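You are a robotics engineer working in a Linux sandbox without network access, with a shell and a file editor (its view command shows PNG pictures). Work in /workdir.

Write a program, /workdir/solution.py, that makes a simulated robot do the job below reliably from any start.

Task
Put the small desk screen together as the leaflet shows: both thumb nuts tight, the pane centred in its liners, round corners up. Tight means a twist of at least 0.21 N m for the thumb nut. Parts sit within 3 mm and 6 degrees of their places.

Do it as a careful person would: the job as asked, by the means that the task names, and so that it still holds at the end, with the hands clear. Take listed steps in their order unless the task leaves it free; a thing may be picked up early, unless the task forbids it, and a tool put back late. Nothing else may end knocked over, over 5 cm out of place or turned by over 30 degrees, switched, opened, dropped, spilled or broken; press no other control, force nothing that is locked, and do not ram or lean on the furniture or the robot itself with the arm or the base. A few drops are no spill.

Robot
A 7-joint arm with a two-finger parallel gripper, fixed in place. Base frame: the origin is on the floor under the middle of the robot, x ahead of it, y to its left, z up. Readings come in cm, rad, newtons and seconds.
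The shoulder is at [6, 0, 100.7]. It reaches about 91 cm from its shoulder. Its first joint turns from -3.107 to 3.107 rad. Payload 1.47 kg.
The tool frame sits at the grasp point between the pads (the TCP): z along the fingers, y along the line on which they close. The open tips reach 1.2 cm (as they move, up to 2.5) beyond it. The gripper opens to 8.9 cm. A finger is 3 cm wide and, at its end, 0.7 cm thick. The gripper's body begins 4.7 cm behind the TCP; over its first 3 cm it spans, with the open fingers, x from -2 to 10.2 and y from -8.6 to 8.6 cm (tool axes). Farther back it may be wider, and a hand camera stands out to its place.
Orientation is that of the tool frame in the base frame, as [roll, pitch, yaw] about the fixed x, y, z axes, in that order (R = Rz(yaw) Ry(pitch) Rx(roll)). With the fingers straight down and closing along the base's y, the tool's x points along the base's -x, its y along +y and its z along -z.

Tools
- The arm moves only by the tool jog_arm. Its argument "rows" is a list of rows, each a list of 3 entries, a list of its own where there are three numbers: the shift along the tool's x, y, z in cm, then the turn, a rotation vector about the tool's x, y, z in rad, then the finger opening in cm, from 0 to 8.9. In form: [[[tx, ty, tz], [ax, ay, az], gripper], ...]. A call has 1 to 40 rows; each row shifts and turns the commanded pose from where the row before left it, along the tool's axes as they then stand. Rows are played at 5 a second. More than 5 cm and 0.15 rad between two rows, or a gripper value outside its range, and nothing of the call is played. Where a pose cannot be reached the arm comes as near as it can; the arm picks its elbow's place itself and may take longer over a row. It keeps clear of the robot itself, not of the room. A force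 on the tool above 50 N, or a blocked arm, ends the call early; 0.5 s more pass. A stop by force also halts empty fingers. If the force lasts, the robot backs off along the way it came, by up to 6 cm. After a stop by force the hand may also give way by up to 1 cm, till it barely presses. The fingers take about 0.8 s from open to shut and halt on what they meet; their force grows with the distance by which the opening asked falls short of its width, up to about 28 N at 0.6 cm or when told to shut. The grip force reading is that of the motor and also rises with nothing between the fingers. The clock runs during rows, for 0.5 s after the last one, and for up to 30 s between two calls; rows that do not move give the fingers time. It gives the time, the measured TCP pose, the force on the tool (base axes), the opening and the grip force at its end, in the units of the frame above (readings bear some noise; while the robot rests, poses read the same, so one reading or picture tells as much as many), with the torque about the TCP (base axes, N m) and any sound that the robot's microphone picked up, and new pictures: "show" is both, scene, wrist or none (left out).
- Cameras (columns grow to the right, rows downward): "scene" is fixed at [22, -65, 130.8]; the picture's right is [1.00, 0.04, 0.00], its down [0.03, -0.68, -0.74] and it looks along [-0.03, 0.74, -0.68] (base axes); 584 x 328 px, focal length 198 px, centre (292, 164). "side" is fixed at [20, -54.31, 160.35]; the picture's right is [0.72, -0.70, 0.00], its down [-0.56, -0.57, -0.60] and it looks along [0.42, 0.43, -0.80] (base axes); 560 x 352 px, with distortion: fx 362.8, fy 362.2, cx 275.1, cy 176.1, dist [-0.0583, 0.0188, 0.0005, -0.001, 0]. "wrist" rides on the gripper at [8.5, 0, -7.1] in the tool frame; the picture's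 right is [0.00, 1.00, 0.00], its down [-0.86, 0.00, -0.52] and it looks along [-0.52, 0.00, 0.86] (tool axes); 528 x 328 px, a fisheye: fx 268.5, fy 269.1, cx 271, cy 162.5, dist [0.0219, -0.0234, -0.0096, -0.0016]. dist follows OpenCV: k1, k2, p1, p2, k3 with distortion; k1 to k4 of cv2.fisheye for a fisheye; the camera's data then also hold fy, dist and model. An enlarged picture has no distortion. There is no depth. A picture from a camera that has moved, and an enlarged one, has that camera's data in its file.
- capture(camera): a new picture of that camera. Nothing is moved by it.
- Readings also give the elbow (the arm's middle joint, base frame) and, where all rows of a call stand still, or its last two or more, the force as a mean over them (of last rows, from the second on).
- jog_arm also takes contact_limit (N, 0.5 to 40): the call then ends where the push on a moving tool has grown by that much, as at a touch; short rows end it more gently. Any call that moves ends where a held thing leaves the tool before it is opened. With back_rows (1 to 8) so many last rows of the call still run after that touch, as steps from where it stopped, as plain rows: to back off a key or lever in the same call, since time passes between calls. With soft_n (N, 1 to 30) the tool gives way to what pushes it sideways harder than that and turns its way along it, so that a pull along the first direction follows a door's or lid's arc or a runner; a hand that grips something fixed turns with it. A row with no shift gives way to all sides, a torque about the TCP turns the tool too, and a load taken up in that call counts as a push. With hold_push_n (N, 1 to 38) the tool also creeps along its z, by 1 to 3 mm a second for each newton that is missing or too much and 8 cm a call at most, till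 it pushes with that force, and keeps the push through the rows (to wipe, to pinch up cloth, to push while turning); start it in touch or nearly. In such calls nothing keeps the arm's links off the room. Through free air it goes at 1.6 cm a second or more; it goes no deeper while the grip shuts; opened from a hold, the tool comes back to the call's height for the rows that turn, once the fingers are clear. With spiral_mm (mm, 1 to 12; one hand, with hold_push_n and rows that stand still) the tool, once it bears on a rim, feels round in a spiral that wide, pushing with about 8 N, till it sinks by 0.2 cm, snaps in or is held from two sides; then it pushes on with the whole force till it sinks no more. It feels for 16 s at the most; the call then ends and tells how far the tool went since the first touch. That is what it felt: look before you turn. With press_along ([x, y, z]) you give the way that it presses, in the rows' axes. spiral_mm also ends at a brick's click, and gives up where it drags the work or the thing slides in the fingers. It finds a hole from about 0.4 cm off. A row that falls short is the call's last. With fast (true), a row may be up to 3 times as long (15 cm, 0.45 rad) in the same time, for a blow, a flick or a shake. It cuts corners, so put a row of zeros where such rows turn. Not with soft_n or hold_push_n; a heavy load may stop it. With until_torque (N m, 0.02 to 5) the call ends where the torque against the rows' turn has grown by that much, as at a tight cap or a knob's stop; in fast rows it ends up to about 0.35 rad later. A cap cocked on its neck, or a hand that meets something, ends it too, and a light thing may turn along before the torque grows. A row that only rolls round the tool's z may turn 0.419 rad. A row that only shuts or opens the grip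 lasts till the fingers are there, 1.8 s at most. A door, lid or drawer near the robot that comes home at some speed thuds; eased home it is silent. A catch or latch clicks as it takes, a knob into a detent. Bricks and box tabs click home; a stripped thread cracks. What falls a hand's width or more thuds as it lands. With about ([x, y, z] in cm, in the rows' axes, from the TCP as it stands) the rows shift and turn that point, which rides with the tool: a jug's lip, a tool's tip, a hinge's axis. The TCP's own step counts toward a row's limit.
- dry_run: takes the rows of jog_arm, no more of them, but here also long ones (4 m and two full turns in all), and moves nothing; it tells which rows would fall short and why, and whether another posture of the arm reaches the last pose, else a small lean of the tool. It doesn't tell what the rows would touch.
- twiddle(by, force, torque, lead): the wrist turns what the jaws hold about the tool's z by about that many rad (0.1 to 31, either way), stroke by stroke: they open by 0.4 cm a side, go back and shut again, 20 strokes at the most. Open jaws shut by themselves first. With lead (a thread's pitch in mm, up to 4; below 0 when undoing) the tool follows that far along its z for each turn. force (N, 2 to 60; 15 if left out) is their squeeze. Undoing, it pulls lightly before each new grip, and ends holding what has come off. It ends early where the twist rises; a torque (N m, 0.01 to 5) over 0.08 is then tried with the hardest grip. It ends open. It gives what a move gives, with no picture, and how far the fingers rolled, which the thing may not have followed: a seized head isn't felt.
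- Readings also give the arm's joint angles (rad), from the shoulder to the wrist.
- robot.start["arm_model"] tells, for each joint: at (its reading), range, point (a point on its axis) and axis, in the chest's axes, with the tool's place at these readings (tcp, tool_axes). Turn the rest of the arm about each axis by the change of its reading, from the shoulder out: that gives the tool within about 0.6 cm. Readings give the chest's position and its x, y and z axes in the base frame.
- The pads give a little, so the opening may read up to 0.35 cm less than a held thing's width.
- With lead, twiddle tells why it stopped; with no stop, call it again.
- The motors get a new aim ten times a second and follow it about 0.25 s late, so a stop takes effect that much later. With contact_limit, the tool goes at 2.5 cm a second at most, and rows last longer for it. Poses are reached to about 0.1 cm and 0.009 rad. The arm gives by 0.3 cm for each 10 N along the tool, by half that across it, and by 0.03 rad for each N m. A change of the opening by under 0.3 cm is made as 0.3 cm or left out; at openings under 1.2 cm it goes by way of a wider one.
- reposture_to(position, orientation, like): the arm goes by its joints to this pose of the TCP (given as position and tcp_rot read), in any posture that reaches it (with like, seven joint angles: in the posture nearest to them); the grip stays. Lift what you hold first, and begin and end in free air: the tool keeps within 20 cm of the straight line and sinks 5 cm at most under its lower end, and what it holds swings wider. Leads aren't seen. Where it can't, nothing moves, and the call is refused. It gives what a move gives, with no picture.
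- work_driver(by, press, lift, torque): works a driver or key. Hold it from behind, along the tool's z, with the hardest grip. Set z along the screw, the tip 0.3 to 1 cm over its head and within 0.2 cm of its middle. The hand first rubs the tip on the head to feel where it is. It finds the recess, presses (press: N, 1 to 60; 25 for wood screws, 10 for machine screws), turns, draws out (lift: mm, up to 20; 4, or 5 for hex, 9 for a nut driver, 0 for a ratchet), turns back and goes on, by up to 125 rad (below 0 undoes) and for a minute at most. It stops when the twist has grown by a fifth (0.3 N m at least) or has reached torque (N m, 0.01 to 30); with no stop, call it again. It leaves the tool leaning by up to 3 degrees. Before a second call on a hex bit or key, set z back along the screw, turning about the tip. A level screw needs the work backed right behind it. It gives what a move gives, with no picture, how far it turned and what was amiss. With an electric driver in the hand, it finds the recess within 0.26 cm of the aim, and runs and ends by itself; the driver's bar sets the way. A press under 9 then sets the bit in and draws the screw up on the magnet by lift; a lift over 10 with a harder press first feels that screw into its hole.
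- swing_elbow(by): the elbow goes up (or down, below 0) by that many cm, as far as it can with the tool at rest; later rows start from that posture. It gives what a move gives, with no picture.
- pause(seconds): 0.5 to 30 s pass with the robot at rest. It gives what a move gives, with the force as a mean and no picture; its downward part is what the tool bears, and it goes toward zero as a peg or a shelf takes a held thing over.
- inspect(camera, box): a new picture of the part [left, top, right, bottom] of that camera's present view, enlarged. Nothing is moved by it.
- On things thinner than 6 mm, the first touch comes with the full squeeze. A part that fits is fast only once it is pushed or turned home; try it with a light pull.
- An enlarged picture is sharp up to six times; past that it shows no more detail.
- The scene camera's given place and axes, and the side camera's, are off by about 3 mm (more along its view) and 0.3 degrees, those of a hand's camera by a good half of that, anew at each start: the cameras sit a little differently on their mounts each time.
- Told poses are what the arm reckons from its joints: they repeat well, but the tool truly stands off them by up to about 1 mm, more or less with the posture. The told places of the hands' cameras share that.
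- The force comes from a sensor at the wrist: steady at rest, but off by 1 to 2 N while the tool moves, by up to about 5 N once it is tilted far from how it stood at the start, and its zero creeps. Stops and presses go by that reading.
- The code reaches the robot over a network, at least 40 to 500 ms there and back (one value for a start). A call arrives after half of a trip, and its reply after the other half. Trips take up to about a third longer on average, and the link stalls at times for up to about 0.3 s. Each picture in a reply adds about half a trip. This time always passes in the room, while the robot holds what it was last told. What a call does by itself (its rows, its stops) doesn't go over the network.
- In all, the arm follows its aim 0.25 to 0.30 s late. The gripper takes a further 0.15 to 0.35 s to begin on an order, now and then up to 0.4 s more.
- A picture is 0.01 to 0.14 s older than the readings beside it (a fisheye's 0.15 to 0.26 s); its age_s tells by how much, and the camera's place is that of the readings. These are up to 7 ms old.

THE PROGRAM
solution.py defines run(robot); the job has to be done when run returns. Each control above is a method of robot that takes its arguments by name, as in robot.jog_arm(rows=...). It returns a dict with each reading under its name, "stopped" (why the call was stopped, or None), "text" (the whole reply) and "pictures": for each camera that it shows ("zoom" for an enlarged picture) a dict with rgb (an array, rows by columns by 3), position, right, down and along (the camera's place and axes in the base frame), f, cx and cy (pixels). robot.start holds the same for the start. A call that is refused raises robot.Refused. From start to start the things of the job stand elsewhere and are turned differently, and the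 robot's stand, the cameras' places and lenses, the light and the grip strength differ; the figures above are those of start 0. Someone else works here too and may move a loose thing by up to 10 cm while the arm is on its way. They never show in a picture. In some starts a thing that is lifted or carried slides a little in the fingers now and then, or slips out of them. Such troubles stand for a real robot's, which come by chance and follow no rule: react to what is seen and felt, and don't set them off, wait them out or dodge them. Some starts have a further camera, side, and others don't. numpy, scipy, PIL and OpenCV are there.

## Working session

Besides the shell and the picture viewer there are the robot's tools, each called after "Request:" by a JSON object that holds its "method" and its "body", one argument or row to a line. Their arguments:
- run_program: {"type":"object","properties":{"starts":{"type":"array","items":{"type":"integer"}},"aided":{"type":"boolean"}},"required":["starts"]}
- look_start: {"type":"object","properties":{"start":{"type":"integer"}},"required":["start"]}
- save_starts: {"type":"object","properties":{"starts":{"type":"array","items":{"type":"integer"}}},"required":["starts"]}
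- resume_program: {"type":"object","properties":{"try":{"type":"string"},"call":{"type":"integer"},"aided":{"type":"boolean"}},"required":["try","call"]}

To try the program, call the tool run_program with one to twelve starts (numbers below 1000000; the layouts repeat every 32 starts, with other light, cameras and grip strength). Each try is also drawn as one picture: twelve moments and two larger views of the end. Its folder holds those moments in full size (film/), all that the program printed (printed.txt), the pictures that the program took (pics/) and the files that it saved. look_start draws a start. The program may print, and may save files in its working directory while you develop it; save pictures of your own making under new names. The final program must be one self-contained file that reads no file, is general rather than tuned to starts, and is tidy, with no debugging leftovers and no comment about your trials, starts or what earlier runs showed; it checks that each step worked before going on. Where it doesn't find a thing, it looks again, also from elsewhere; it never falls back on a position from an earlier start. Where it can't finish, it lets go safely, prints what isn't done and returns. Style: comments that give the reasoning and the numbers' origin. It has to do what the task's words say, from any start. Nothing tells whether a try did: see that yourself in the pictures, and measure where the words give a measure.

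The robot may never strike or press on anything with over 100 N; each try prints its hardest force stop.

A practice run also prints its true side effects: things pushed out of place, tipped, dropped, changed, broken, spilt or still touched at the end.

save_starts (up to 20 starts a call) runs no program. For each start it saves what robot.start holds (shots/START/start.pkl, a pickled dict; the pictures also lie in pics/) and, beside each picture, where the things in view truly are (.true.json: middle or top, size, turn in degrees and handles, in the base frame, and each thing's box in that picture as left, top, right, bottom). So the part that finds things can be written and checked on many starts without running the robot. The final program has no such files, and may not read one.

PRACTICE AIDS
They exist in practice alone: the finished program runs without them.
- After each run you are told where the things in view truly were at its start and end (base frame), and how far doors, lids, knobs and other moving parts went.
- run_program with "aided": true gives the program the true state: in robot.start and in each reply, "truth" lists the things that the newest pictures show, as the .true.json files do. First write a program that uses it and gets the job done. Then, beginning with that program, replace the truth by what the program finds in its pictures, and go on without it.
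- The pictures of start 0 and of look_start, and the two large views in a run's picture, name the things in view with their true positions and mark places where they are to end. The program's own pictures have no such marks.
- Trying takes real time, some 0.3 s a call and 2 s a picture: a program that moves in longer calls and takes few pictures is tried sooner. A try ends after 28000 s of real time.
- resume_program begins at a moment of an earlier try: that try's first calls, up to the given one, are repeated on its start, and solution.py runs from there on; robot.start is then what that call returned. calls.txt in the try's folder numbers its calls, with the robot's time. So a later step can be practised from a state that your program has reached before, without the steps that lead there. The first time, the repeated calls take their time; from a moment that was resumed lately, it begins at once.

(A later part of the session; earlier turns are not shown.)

```bash
cd /workdir && ls && wc -l src/*.py && cat build.sh && cat sm.sh && awk 'length>120 {print FILENAME": "FNR": "length}' solution.py
```

```text
__pycache__
a.png
b.png
b1.png
b2.png
build.sh
c.png
dev
ev.sh
lg.sh
lib.py
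ls.txt
lsstart.py
o1.txt
o2.txt
pics
runs
shots
side0.png
side1.png
sm.sh
solution.py
src
src_v1
src_v2
src_v3
src_v4
src_v5
start0
t.py
tr.sh
v.png
v2.png
  303 src/a_geom.py
  281 src/b_vision.py
  205 src/c_arm.py
  326 src/d_scene.py
  696 src/e_job.py
 1811 total
#!/bin/sh
# build.sh dev [extra.py] | stage N [extra.py] | final
cd /workdir
cat src/a_geom.py src/b_vision.py src/c_arm.py src/d_scene.py src/e_job.py > lib.py
case $1 in
 dev) cat lib.py $2 dev/debug.py > solution.py;;
 stage) (cat lib.py; echo "STAGE=$2"; cat $3 dev/debug.py) > solution.py;;
 final) grep -v '# DEV$' lib.py > solution.py;;
esac
python3 -m py_compile solution.py && wc -l solution.py
#!/bin/sh
# sm.sh NNN: summary of a batch
for d in /workdir/runs/$1_*; do printf "== ${d##*/} g$(grep -h -o ' g=[0-9.]*' $d/log.txt | cut -d= -f2 | sort -n | tail -1) tw$(grep -c twid $d/log.txt): "; grep -h 'Trouble:\|Stopped\|Error\|together\|PANE off\|HOP\|turn up' $d/log.txt | grep -v 'raise ' | sed 's/: stopped in row.*//; s/ yaw.*//' | cut -c1-110 | awk '/HOP/{printf "%.1f ", $NF; next} {printf "[%s] ", $0}' | tr -s ' '; echo; done
solution.py: 1526: 121
```

```bash
cd /workdir && cat src/a_geom.py src/b_vision.py
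```

```text
"""Puts the desk screen together in the leaflet's order: clamps, thumb nuts, liners, pane.

Things are found with the hand's camera alone, by fitting the edges of their shapes to its pictures.
That camera sits some millimetres off its told place, more than the parts' play allows, so it is first
set right by its view of the fingers. A held part and the place where it goes are both measured with
the hand turned the same way, and what is left of the error cancels. Each part is lowered by feel, let
go and looked at, and put right if need be. One that was moved or has slipped out is looked for anew,
and stood up if it has fallen over. Lengths are in cm, angles in rad.
"""
import contextlib
import functools
import itertools

import cv2
import numpy as np
from scipy.spatial import ConvexHull
from scipy.spatial.transform import Rotation


class Trouble(Exception):
    """A step did not work; the message says what was seen or felt."""


class Lost(Trouble):
    """A thing was looked for all over the desk, in vain."""


# ------------------------------------------------------------------ poses (4 x 4, cm)

UP, DOWN, LEVEL = np.array([0, 0, 1.0]), np.array([0, 0, -1.0]), np.eye(3)[:2]
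QUARTER, FULL = np.pi / 2, 2 * np.pi


def pose(shift=(0, 0, 0), turn=(0, 0, 0)):
    """The pose with this origin, turned by this rotation vector."""
    T = np.eye(4)
    T[:3, :3] = Rotation.from_rotvec(turn).as_matrix()
    T[:3, 3] = shift
    return T


def flat(x, y, z, yaw):
    return pose((x, y, z), (0, 0, yaw))


def raised(T, height):
    return pose((0, 0, height)) @ T


def swung(T, point, turn):
    """T turned about a point by a rotation vector, both of the base frame."""
    return pose(point, turn) @ pose(-np.asarray(point)) @ T


def inv(T):
    return np.linalg.inv(T)


def carry(T, points):
    return np.asarray(points, float) @ T[:3, :3].T + T[:3, 3]


def rotvec(R):
    return Rotation.from_matrix(R[:3, :3]).as_rotvec()


def heading(R):
    """The part of a rotation that is about the vertical."""
    return np.arctan2(R[1, 0] - R[0, 1], R[0, 0] + R[1, 1])


def lean(T):
    """Angle between a pose's z axis and the vertical."""
    return np.arccos(np.clip(T[2, 2], -1, 1))


def wrap(angle):
    return (angle + np.pi) % (2 * np.pi) - np.pi


def norm(v, axis=None):
    return np.linalg.norm(v, axis=axis)


# ------------------------------------------------------------------ shapes

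def box(x0, x1, y0, y1, z0, z1):
    return np.array([[x, y, z] for x in (x0, x1) for y in (y0, y1) for z in (z0, z1)], float)


def prism(half_width, profile):
    """A (y, z) profile drawn out along x."""
    return np.array([[x, y, z] for x in (-half_width, half_width) for y, z in profile], float)


def circle(radius, z, centre=(0, 0), n=24):
    a = np.arange(n) * 2 * np.pi / n
    return np.c_[centre[0] + radius * np.cos(a), centre[1] + radius * np.sin(a), np.full(n, z)]


class Shape:
    """A rigid thing as a union of convex solids, with sample points along its edges.

    `rims` are (points, normal) pairs: the mouths of holes, which show as edges on a face.
    """

    def __init__(self, name, solids, rims=(), spacing=0.15):
        self.name = name
        self.solids = [np.asarray(s, float) for s in solids]
        self.corners = np.vstack(self.solids)
        self.middle = (self.corners.min(0) + self.corners.max(0)) / 2
        self.radius = norm(self.corners - self.middle, 1).max()
        self.planes, edges = [], []
        for solid in self.solids:
            hull = ConvexHull(solid)
            self.planes.append(np.unique(hull.equations.round(5), axis=0))
            for f, (corners, neighbours) in enumerate(zip(hull.simplices, hull.neighbors)):
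                for k, g in enumerate(neighbours):
                    n1, n2 = hull.equations[f, :3], hull.equations[g, :3]
                    if g > f and n1 @ n2 < 0.9995:
                        edges.append((*solid[np.delete(corners, k)], n1, n2, n1 @ n2 < 0.8))
        for points, normal in rims:
            edges += [(a, b, normal, normal, True) for a, b in zip(points, np.roll(points, 1, 0))]
        rows = []
        for a, b, n1, n2, sharp in edges:
            count = max(1, round(norm(b - a) / spacing))
            rows += [np.r_[a + (b - a) * (k + 0.5) / count, (b - a) / norm(b - a), n1, n2, sharp]
                     for k in range(count)]
        rows = np.array(rows)
        rows = rows[~self._seam(rows)]
        self.points, self.tangents = rows[:, 0:3], rows[:, 3:6]
        self.sides, self.sharp = (rows[:, 6:9], rows[:, 9:12]), rows[:, 12] > 0

    def _seam(self, rows):
        """Where two solids meet flush the union has no edge: half a ring round it is inside."""
        n1, n2 = rows[:, 6:9], rows[:, 9:12]
        across = np.cross(rows[:, 3:6], n1)
        angles = (np.arange(24) + 0.5) * np.pi / 12
        inside = np.mean([self.distance(rows[:, :3] + 0.02 * (np.cos(a) * n1 + np.sin(a) * across)) < 0
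                          for a in angles], 0)
        bent = (n1 * n2).sum(1) < 0.8
        return (inside > 0.95) | (bent & (abs(inside - 0.5) < 0.03))

    def distance(self, points):
        """How far points lie outside the shape at least; below 0 inside it."""
        return np.min([(points @ p[:, :3].T + p[:, 3]).max(1) for p in self.planes], 0)

    def frame(self, T, margin):
        """The corners of a box round the shape at pose T, `margin` wider on each side."""
        low, high = self.corners.min(0) - (margin, margin, 0), self.corners.max(0) + margin
        return carry(T, box(*np.c_[low, high].ravel()))

    def lying(self, turn):
        """The pose in which the shape, turned so, lies on the plane z = 0, its middle over the origin."""
        T = pose(turn=turn)
        return pose(-np.r_[carry(T, self.middle)[:2], carry(T, self.corners)[:, 2].min()]) @ T

    def hides(self, points, eye, margin):
        """Which sight lines from `points` to `eye` pass through the shape, grown by `margin`."""
        hidden = np.zeros(len(points), bool)
        for p in self.planes:
            rate = (eye - points) @ p[:, :3].T
            cut = -(points @ p[:, :3].T + p[:, 3] - margin) / np.where(abs(rate) < 1e-9, 1e-9, rate)
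            enter = np.where(rate <= -1e-9, cut, 0).max(1).clip(0)
            leave = np.where(rate > -1e-9, cut, 1).min(1).clip(max=1)
            hidden |= enter < leave
        return hidden

    def outline(self, eye):
        """Indices of the edge samples that show from `eye` (given in the shape's frame)."""
        front1, front2 = (((eye - self.points) * n).sum(1) > 0 for n in self.sides)
        chosen = np.flatnonzero((front1 != front2) | (front1 & self.sharp))
        return chosen[~self.hides(self.points[chosen], eye, -0.02)]


class Lines:
    """Straight edges that always show, given by their ends; they are fitted like a shape's."""

    def __init__(self, ends):
        ends = np.array(ends, float)
        self.points = np.vstack([np.linspace(a, b, 12) for a, b in ends])
        self.tangents = np.repeat([(b - a) / norm(b - a) for a, b in ends], 12, 0)
        self.middle = self.points.mean(0)

    def outline(self, _):
        return np.arange(len(self.points))


# The sizes below were measured on the parts, by fitting these shapes to enlarged pictures
# from all round; the outer sizes agree with the listed ones. z = 0 is the underside.

# Clamp: origin in the hole, y from the hole to the slot, x along the slot.
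FLANGE, SLOT_Y, SLOT_FLOOR, CLAMP_TOP = 0.8, 5.8, 2.8, 6.4
CLAMP = Shape(
    "clamp",
    [box(-1.69, 1.69, -1.39, 8.0, 0, 0.78), box(-1.64, 1.64, 5.07, 6.53, 0.78, 2.77)]
    + [[[sx * w, SLOT_Y + sy * y, z] for sx in (-1, 1)
        for w, y, z in ((1.64, 0.73, 0.78), (1.64, 2.18, 0.78), (1.385, 0.73, 6.38), (1.385, 1.275, 6.38))]
       for sy in (-1, 1)]
    + [box(sx * 1.17, sx * 1.39, SLOT_Y + sy * 0.47, SLOT_Y + sy * 0.73, 2.77, 5.79)
       for sx in (-1, 1) for sy in (-1, 1)],
    rims=[(circle(0.485, 0.78, n=40), UP), (circle(0.485, 0, n=40), DOWN)])

# Thumb nut: a knurled disc on a collar.
NUT_TOP = 1.6
NUT = Shape(
    "thumb nut",
    [np.vstack([circle(1.41, 0.5, n=40), circle(1.41, 1.5, n=40), circle(1.31, NUT_TOP, n=40)]),
     np.vstack([circle(0.9, 0), circle(0.9, 0.5)])],
    rims=[(circle(0.43, NUT_TOP, n=40), UP), (circle(1.31, NUT_TOP, n=40), UP),
          (circle(0.43, 0, n=40), DOWN)], spacing=0.25)

# Liner: a U along x with a thick, flared lip on each wall.
LINER_TOP, LINER_FLOOR = 4.52, 0.36
LINER = Shape(
    "liner",
    [prism(1.1, [(s * y, z) for s in (-1, 1) for y, z in ((0.51, 0), (0.675, 0.165), (0.675, LINER_FLOOR))])]
    + [box(-1.1, 1.1, s * 0.333, s * 0.675, LINER_FLOOR, 3.69) for s in (-1, 1)]
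    + [prism(1.1, [(s * 0.333, 3.69), (s * 0.95, 3.69), (s * 0.95, LINER_TOP), (s * 0.55, LINER_TOP),
                   (s * 0.333, 4.15)]) for s in (-1, 1)], spacing=0.12)

# The fingers squash it by 4 % of its length.
PINCHED_LINER = Shape("liner", [solid * (0.96, 1, 1) for solid in LINER.solids], spacing=0.12)

# Foot plate: x along it, the studs at -y, two guide ribs behind each stud.
PLATE_TOP, STUD_X, STUD_Y = 0.6, 10.0, -3.39
SEATS = [flat(s * STUD_X, STUD_Y, PLATE_TOP, 0) for s in (-1, 1)]
STUD_TOP = 2.2
PIN = np.vstack([circle(0.4, 0), circle(0.4, 2.03), circle(0.3, STUD_TOP)])
PLATE = Shape(
    "foot plate",
    [box(-16.96, 16.96, -5.87, 5.87, 0, PLATE_TOP)] + [carry(seat, PIN) for seat in SEATS]
    + [carry(seat, box(s * 1.84, s * 2.17, 3.64, 7.86, 0, 0.27)) for seat in SEATS for s in (-1, 1)],
    spacing=0.3)

# The part of a stud that stands out of a clamp, in the clamp's frame.
STUD = Shape("stud", [np.maximum(PIN, (-1, -1, FLANGE))], spacing=0.08)

# Pane: x along it, origin in the middle of its lower edge, the round corners on top.
PANE_HALF, PANE_TOP, PANE_ROUND = 15.0, 17.0, 3.0
PANE_SIDE = [(PANE_HALF, 0)] + [(PANE_HALF - PANE_ROUND * (1 - np.cos(a)), PANE_TOP - PANE_ROUND * (1 - np.sin(a)))
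                                for a in np.linspace(0, np.pi / 2, 9)]
PANE = Shape("pane", [[[s * x, y, z] for s in (-1, 1) for y in (-0.3, 0.3) for x, z in PANE_SIDE]], spacing=0.4)

# Tray: only its outline is fitted. The rim, which is in the fingers' way, stands on the tray's floor.
TRAY_FLOOR = 0.4
TRAY = Shape("tray", [box(-12, 12, -11, 11, 0, 1.1)], spacing=0.5)
RIM = Shape("rim", [side for s in (-1, 1) for side in (box(s * 11.6, s * 12, -11, 11, 0, 0.7),
                                                       box(-12, 12, s * 10.6, s * 11, 0, 0.7))], spacing=0.3)

# The ways in which the small parts can lie, upright first: on the broad faces of their hulls. With
# each goes the turn about the vertical after which it looks the same again.
RESTS = {shape: [(shape.lying(turn), period) for turn, period in ways] for shape, ways in {
    CLAMP: [((0, 0, 0), FULL), ((0, 1.62, 0), FULL), ((0, -1.62, 0), FULL), ((-1.73, 0, 0), FULL),
            ((2.38, 0, 0), FULL)],
    NUT: [((0, 0, 0), 0), ((QUARTER, 0, 0), FULL), ((np.pi, 0, 0), 0)],
    LINER: [((0, 0, 0), np.pi), ((1.49, 0, 0), FULL), ((0, QUARTER, 0), FULL), ((np.pi, 0, 0), np.pi)],
}.items()}


def joined(name, parts):
    """(shape, pose) pairs as one shape."""
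    return Shape(name, [carry(T, solid) for shape, T in parts for solid in shape.solids], spacing=0.25)


def fingertip(width):
    """How far the tips reach beyond the TCP: they swing on 5.5 cm links, from 1.2 to 2.5 cm."""
    return np.sqrt(5.5 ** 2 - (width / 2 - 0.9) ** 2) - 3.0


@functools.lru_cache
def fingers(width):
    """The two fingers with their knuckles, in the tool frame."""
    tip, inner = fingertip(width), width / 2
    sections = [(0.75, 1.55, tip), (1.4, 1.6, tip - 3.5), (2.1, 1.9, tip - 4.6), (4.5, 1.9, tip - 7.5)]
    return Shape("fingers", [[[sx * half, side * (inner + y), z] for thick, half, z in pair
                              for sx in (-1, 1) for y in (0, thick)]
                             for pair in zip(sections, sections[1:]) for side in (-1, 1)], spacing=1.0)


def finger_outline(width):
    """What the hand's camera sees of the wide open fingers against the desk: on each, the pad's
    end and far side, and the end and the two-stepped back of the plate that carries it."""
    return Lines([[(x, side * (width / 2 + y), z) for x, y, z in line] for side in (-1, 1) for line in (
        ((-1.2, 0, 1.04), (1.2, 0, 1.04)), ((-1.39, 0, -2.2), (-1.39, 0, 0.8)),
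        ((1.5, 0.25, 1.06), (1.5, 0.6, 1.06)), ((1.5, 0.76, -0.1), (1.5, 0.76, 1)),
        ((1.5, 0.85, -2.2), (1.5, 0.85, -0.7)))])


# The gripper's body with the camera on its +x side, and the forearm's end behind it.
BODY = Shape("hand", [box(-2, 2, -8.6, 8.6, -7.7, -4.7), box(-4.5, 4.5, -6, 6, -25, -7.7),
                      box(0, 10.5, -4.5, 4.5, -12, -4.7)], spacing=1.0)


def lowest(shape, T):
    return carry(T, shape.corners)[:, 2].min()


def grasp(tips, side, width, tilt=0.0):
    """The tool's pose in a part's frame: fingers down with their tips at `tips`, the camera toward
    the bearing `side`. A `tilt` above 0 leans the hand over to the camera's side."""
    return (pose(tips, UP * side) @ pose(turn=(np.pi, 0, 0)) @ pose(turn=(0, -tilt, 0))
            @ pose((0, 0, -fingertip(width))))


# ------------------------------------------------------------------ pictures

class Picture:
    """A picture with its camera's pose. `blockers` are (shape, pose) pairs that may hide things in it."""

    def __init__(self, data, camera, blockers=()):
        self.data, self.blockers = data, list(blockers)
        self.pose, self.eye = camera, camera[:3, 3]
        self.rgb = np.asarray(data["rgb"])
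        self.size = np.array(self.rgb.shape[1::-1])
        self.focal = np.array([data["f"], data.get("fy", data["f"])])
        self.centre = np.array([data["cx"], data["cy"]])
        # A gamma of 0.6 lifts the edges of the black liners to the level of the others.
        self.tone = 255 * (self.rgb.astype(np.float32) / 255) ** np.float32(0.6)
        self.smooth = cv2.GaussianBlur(self.tone, (0, 0), 1.0)
        # Most of a picture is plain surface, so its median slope is its noise.
        steps = norm(self.smooth[1:-1:3, 2::3][:, :-1] - self.smooth[1:-1:3, :-2:3][:, :-1], 2) / 2
        self.grain = max(0.4, float(np.median(steps)))
        self.mask = np.ones(self.rgb.shape[:2], np.uint8)
        self.fields = {}

    def cover(self, shape, T):
        """Blanks out a thing in the foreground, whose strong edges belong to no part."""
        self.blockers.append((shape, T))
        for solid in shape.solids:
            hull = cv2.convexHull(self.project(carry(T, solid)).clip(-1e4, 1e4).astype(np.int32))
            cv2.fillConvexPoly(self.mask, hull, 0)
            cv2.polylines(self.mask, [hull], True, 0, 5)

    def keep_to(self, shape):
        """Blanks out what lies over 5 px from a part's colour.

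        Brass has four times as much red as blue, and the other things about as much of each. A liner
        is well under half of full brightness. A clamp is as pale as the desk, so all is kept for it.
        """
        red, _, blue = cv2.split(cv2.blur(self.rgb, (3, 3)).astype(float))
        colour = {NUT: red > 1.7 * blue + 7, LINER: red < 120, CLAMP: red >= 0}[shape]
        self.mask &= cv2.dilate(colour.astype(np.uint8), np.ones((11, 11)))

    def ignore(self, shape, T):
        """Blanks out the edges of a thing that is known, so that they draw no search to them."""
        for pixel in self.edges(shape, T)[1]:
            cv2.circle(self.mask, tuple(pixel.astype(int).tolist()), 4, 0, -1)

    def project(self, points, camera=None):
        """Pixels of points in the base frame. A whole view is a fisheye's, an enlarged one undistorted."""
        camera = self.pose if camera is None else camera
        local = (np.asarray(points, float) - camera[:3, 3]) @ camera[:3, :3]
        xy, z = local[..., :2], local[..., 2:]
        if self.data.get("model") == "fisheye":
            r, k = norm(xy, -1)[..., None].clip(1e-9), self.data["dist"]
            a = np.arctan2(r, z)
            xy = xy / r * a * (1 + k[0] * a ** 2 + k[1] * a ** 4 + k[2] * a ** 6 + k[3] * a ** 8)
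        else:
            xy = xy / z.clip(1e-3)
        return xy * self.focal + self.centre

    def scale(self, point):
        """Pixels per cm at a point."""
        return self.focal[0] / norm(point - self.eye)

    def sight_axes(self, T):
        """Two level axes and the sight line to a pose: along that, its picture only grows or shrinks."""
        return [*LEVEL, (T[:3, 3] - self.eye) / norm(T[:3, 3] - self.eye)]

    def clear(self, points):
        """Which points lie in the picture and are not hidden by a blocker, grown by 0.2 cm."""
        pixels = self.project(points)
        free = ((pixels > 3) & (pixels < self.size - 4)).all(1)
        for shape, T in self.blockers:
            back = inv(T)
            free &= ~shape.hides(carry(back, points), carry(back, self.eye), 0.2)
        return free

    def edges(self, shape, T, cull=True):
        """The shape's edge samples that should show: points (own frame), pixels and normals,
        and what part of its whole outline they are. Without `cull` only the shape itself hides any."""
        whole = shape.outline(carry(inv(T), self.eye))
        chosen = whole[self.clear(carry(T, shape.points[whole]))] if cull else whole
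        points = shape.points[chosen]
        pixels = self.project(carry(T, points))
        along = self.project(carry(T, points + 0.02 * shape.tangents[chosen])) - pixels
        length = norm(along, 1)
        # An edge that is seen nearly end-on has no direction in the picture.
        keep = length > 0.3 * 0.02 * self.scale(carry(T, shape.middle))
        normals = along[keep, ::-1] * (-1, 1) / length[keep, None]
        return points[keep], pixels[keep], normals, len(chosen) / max(1, len(whole))

    def field(self, blur):
        """Edge strength (0 to 1) times the edge's doubled angle, as two channels.

        Doubling makes it blind to which side is brighter, which on metal changes with the light.
        """
        blur = max(0.7, round(blur * 2) / 2)
        if blur not in self.fields:
            inner = min(blur, 1.5)
            tone = cv2.GaussianBlur(self.tone, (0, 0), inner)
            gx, gy = cv2.Sobel(tone, -1, 1, 0) / 8, cv2.Sobel(tone, -1, 0, 1) / 8
            xx, yy, xy = (gx * gx).sum(2), (gy * gy).sum(2), (gx * gy).sum(2)
            total = xx + yy + (2 + 2 * self.grain) ** 2
            field = np.dstack([(xx - yy) / total, 2 * xy / total])
            self.fields[blur] = cv2.GaussianBlur(field * self.mask[..., None], (0, 0), blur)
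        return self.fields[blur]

    def find_edges(self, pixels, normals, span):
        """Along each normal, the offset (px) of the best edge within `span`, and its contrast."""
        offsets = np.arange(-np.ceil(span) - 1, np.ceil(span) + 1.1, 0.5)
        line = pixels[:, None] + offsets[None, :, None] * normals[:, None]
        aside = (normals[:, ::-1] * (-1.5, 1.5))[:, None]
        profile = sum(lookup(self.smooth, line + k * aside) for k in (-1, 0, 1)) / 3
        slope = norm(profile[:, 2:] - profile[:, :-2], 2)
        offsets = offsets[2:-2]
        peak = (slope[:, 1:-1] >= slope[:, :-2]) & (slope[:, 1:-1] > slope[:, 2:])
        merit = np.sqrt(slope[:, 1:-1]) * peak * np.exp(-(offsets / span) ** 2)
        best, row = merit.argmax(1), np.arange(len(pixels))
        before, at, after = (slope[row, best + k] for k in range(3))
        shift = 0.25 * (before - after) / np.minimum(before - 2 * at + after, -1e-6)
        return offsets[best] + shift.clip(-0.25, 0.25), at * peak[row, best] * lookup(self.mask, pixels[None])[0]


def lookup(image, pixels, border=cv2.BORDER_REPLICATE):
    pixels = pixels.astype(np.float32)
    return cv2.remap(image, pixels[..., 0], pixels[..., 1], cv2.INTER_LINEAR, borderMode=border)


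def nudged(T, pivot, step):
    """T shifted by step[:3] and turned by step[3:] about `pivot`, all in T's own frame."""
    return T @ pose(pivot + step[:3], step[3:]) @ pose(-pivot)


def scan(shape, starts, pictures, shifts, step, wide=False):
    """Edge agreement of each pose in `starts` under each of `shifts` (base frame).

    In a `wide` scan the shifts are so long that what is hidden at the start says nothing of the rest.
    """
    scores = np.zeros((len(starts), len(shifts)))
    for row, T in zip(scores, starts):
        count = 0
        for picture in pictures:
            points, _, normals, part = picture.edges(shape, T, not wide)
            if len(points) < 10:
                continue
            some = np.linspace(0, len(points) - 1, min(80 if wide else 150, len(points))).astype(int)
            nx, ny = normals[some].T
            field = picture.field(0.45 * step * picture.scale(carry(T, shape.middle)))
            found = lookup(field, picture.project(carry(T, points[some])[None] + shifts[:, None]),
                           cv2.BORDER_CONSTANT)
            row += min(1, 1.5 * part) * (found[..., 0] @ (nx * nx - ny * ny) + found[..., 1] @ (2 * nx * ny))
            count += len(some)
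        row /= count + 10
    return scores


def grid(axes, spans, step):
    """Shifts on a grid along the given axes, each out to its span."""
    ranges = [np.arange(-np.floor(s / step), np.floor(s / step) + 0.5) * step for s in spans]
    return np.stack(np.meshgrid(*ranges), -1).reshape(-1, len(spans)) @ np.asarray(axes, float)


class Fit:
    """A fitted pose; `share` of the `count` edge samples in view lie on edges of the pictures."""

    def __init__(self, T, share, count):
        self.pose, self.share, self.count = T, share, count


def refine(shape, T, pictures, slack, span=0.2, prior=None, pivot=None):
    """Moves the pose until the shape's edges lie on those of the pictures.

    `slack` holds the six spreads (cm, rad; in the shape's frame, about `pivot`) by which the pose
    may differ from `prior`. The search narrows from `span` cm to two pixels.
    """
    pivot = shape.middle if pivot is None else np.asarray(pivot, float)
    prior = T if prior is None else prior
    stiffness = 1 / np.asarray(slack, float)
    hits = count = 0
    for narrowing in (1, 0.7, 0.5, 0.35, 0.25, 0.15, 0):
        slopes, gaps, weights, hits, count = [], [], [], 0, 0
        for picture in pictures:
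            points, pixels, normals, _ = picture.edges(shape, T)
            if len(points) < 5:
                continue
            reach = max(2.0, narrowing * span * picture.scale(carry(T, pivot)))
            gap, contrast = picture.find_edges(pixels, normals, reach)
            trust = contrast ** 2 / (contrast ** 2 + (2 + 2 * picture.grain) ** 2)
            moved = [picture.project(carry(nudged(T, pivot, 1e-4 * e), points)) for e in np.eye(6)]
            slopes.append(np.stack([((m - pixels) * normals).sum(1) / 1e-4 for m in moved], 1) / reach)
            gaps.append(gap / reach)
            weights.append(trust)
            hits += ((abs(gap) < 1.5) & (contrast > 1 + 2.5 * picture.grain)).sum()
            count += len(points)
        if count < 10:
            return Fit(T, 0.0, count)
        J, gap, trust = np.vstack(slopes), np.concatenate(gaps), np.concatenate(weights)
        off = inv(prior @ pose(pivot)) @ T @ pose(pivot)
        off = np.r_[off[:3, 3], rotvec(off)]
        step = np.zeros(6)
        for _ in range(4):
            # Neighbouring samples err alike, so all of them count as about 30 readings.
            w = trust / (1 + ((gap - J @ step) / 0.35) ** 2) * min(1, 30 / count) / 0.25 ** 2
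            step = np.linalg.solve(J.T @ (J * w[:, None]) + np.diag(stiffness ** 2),
                                   J.T @ (w * gap) - stiffness ** 2 * off)
        T = nudged(T, pivot, step)
    return Fit(T, hits / count, count)


def locate(shape, starts, pictures, shifts, step, slack, tries=3, pivot=None):
    """The best fit that grows out of the best few cells of a scan."""
    scores = scan(shape, starts, pictures, shifts, step)
    fits = []
    for _ in range(tries):
        i, j = np.unravel_index(scores.argmax(), scores.shape)
        if scores[i, j] < -1:
            break
        fits.append(refine(shape, pose(shifts[j]) @ starts[i], pictures, slack, 1.5 * step, pivot=pivot))
        scores[max(0, i - 1):i + 2, norm(shifts - shifts[j], 1) < 2.1 * step] = -2
    return max(fits, key=lambda fit: fit.share)


def in_view(shape, fit, pictures):
    """The fit, marked down if under two thirds of it show: a sliver matches any straight line."""
    fit.share *= min(1, 1.5 * max(picture.edges(shape, fit.pose)[3] for picture in pictures))
    return fit


def tilt_to_fit(shape, T, pictures, step):
    """The fit of a part that may lean on something: it is tilted every way for as long as that gains."""
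    fit = Fit(T, 0.0, 0)
    axes = [axis / norm(axis) for axis in grid(np.eye(3), (1, 1, 1), 1) if axis.any()]
    for _ in range(5):
        middle = carry(fit.pose, shape.middle)
        starts = [fit.pose] + [swung(fit.pose, middle, angle * axis) for angle in (0.15, 0.32, 0.5) for axis in axes]
        new = in_view(shape, locate(shape, starts, pictures, grid(np.eye(3), [4.1 * step] * 3, step), step,
                                    (1, 1, 1, 0.3, 0.3, 0.3), 6), pictures)
        if new.share < fit.share + 0.01:
            break
        fit = new
    # With so much freedom a chance fit scores about 0.1 more.
    return Fit(fit.pose, fit.share - 0.1, fit.count)


def turned(shape, T, angles):
    """T turned about the vertical through the shape's middle by each of the angles."""
    return [swung(T, carry(T, shape.middle), UP * a) for a in angles]


def search(shape, rests, pictures, centre, spans, step, turns, slack, tries=10):
    """Fits of a shape anywhere on a level rectangle, the best first, one for each place.

    `rests` are its ways to lie at the origin, and each may be turned by up to `turns` rad.
    Which edges show depends on the place, so the rectangle is scanned tile by tile.
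    """
    angles = np.linspace(0, turns, int(turns * shape.radius / (1.3 * step)) + 1, endpoint=False)
    poses = [pose(turn=UP * a) @ rest for rest in rests for a in angles]
    half = int(min(10, 7 / step))
    shifts = grid(LEVEL, ((half + 0.1) * step,) * 2, step)
    counts = np.ceil(np.asarray(spans) / ((half + 0.5) * step))
    cells = []
    for tile in np.ndindex(*counts.astype(int)):
        origin = centre + (tile - (counts - 1) / 2) * (2 * half + 1) * step @ LEVEL
        scores = scan(shape, [pose(origin) @ T for T in poses], pictures, shifts, step, wide=True)
        cells += [(scores[i, j], origin + shifts[j], poses[i]) for j, i in enumerate(scores.argmax(0))]
    cells.sort(key=lambda cell: -cell[0])
    places, fits = [], []
    for _, place, T in cells:
        if len(places) < tries and all(norm(place - other) > 2.1 * step for other in places):
            places.append(place)
            # The scan is too coarse to tell a thing's front from its back: try both.
            near = [a + b for a in (0, np.pi) if a < turns or not a
                    for b in np.array([-0.6, 0, 0.6] if turns else [0]) * step / shape.radius]
            fit = locate(shape, turned(shape, pose(place) @ T, near), pictures,
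                         grid(LEVEL, (step, step), step / 2), step / 2, slack, 2)
            fits.append(in_view(shape, fit, pictures))
    kept = []
    for fit in sorted(fits, key=lambda fit: -fit.share):
        if all(norm(carry(fit.pose, shape.middle) - carry(other.pose, shape.middle)) > 0.6 * shape.radius
               for other in kept):
            kept.append(fit)
    return kept
```

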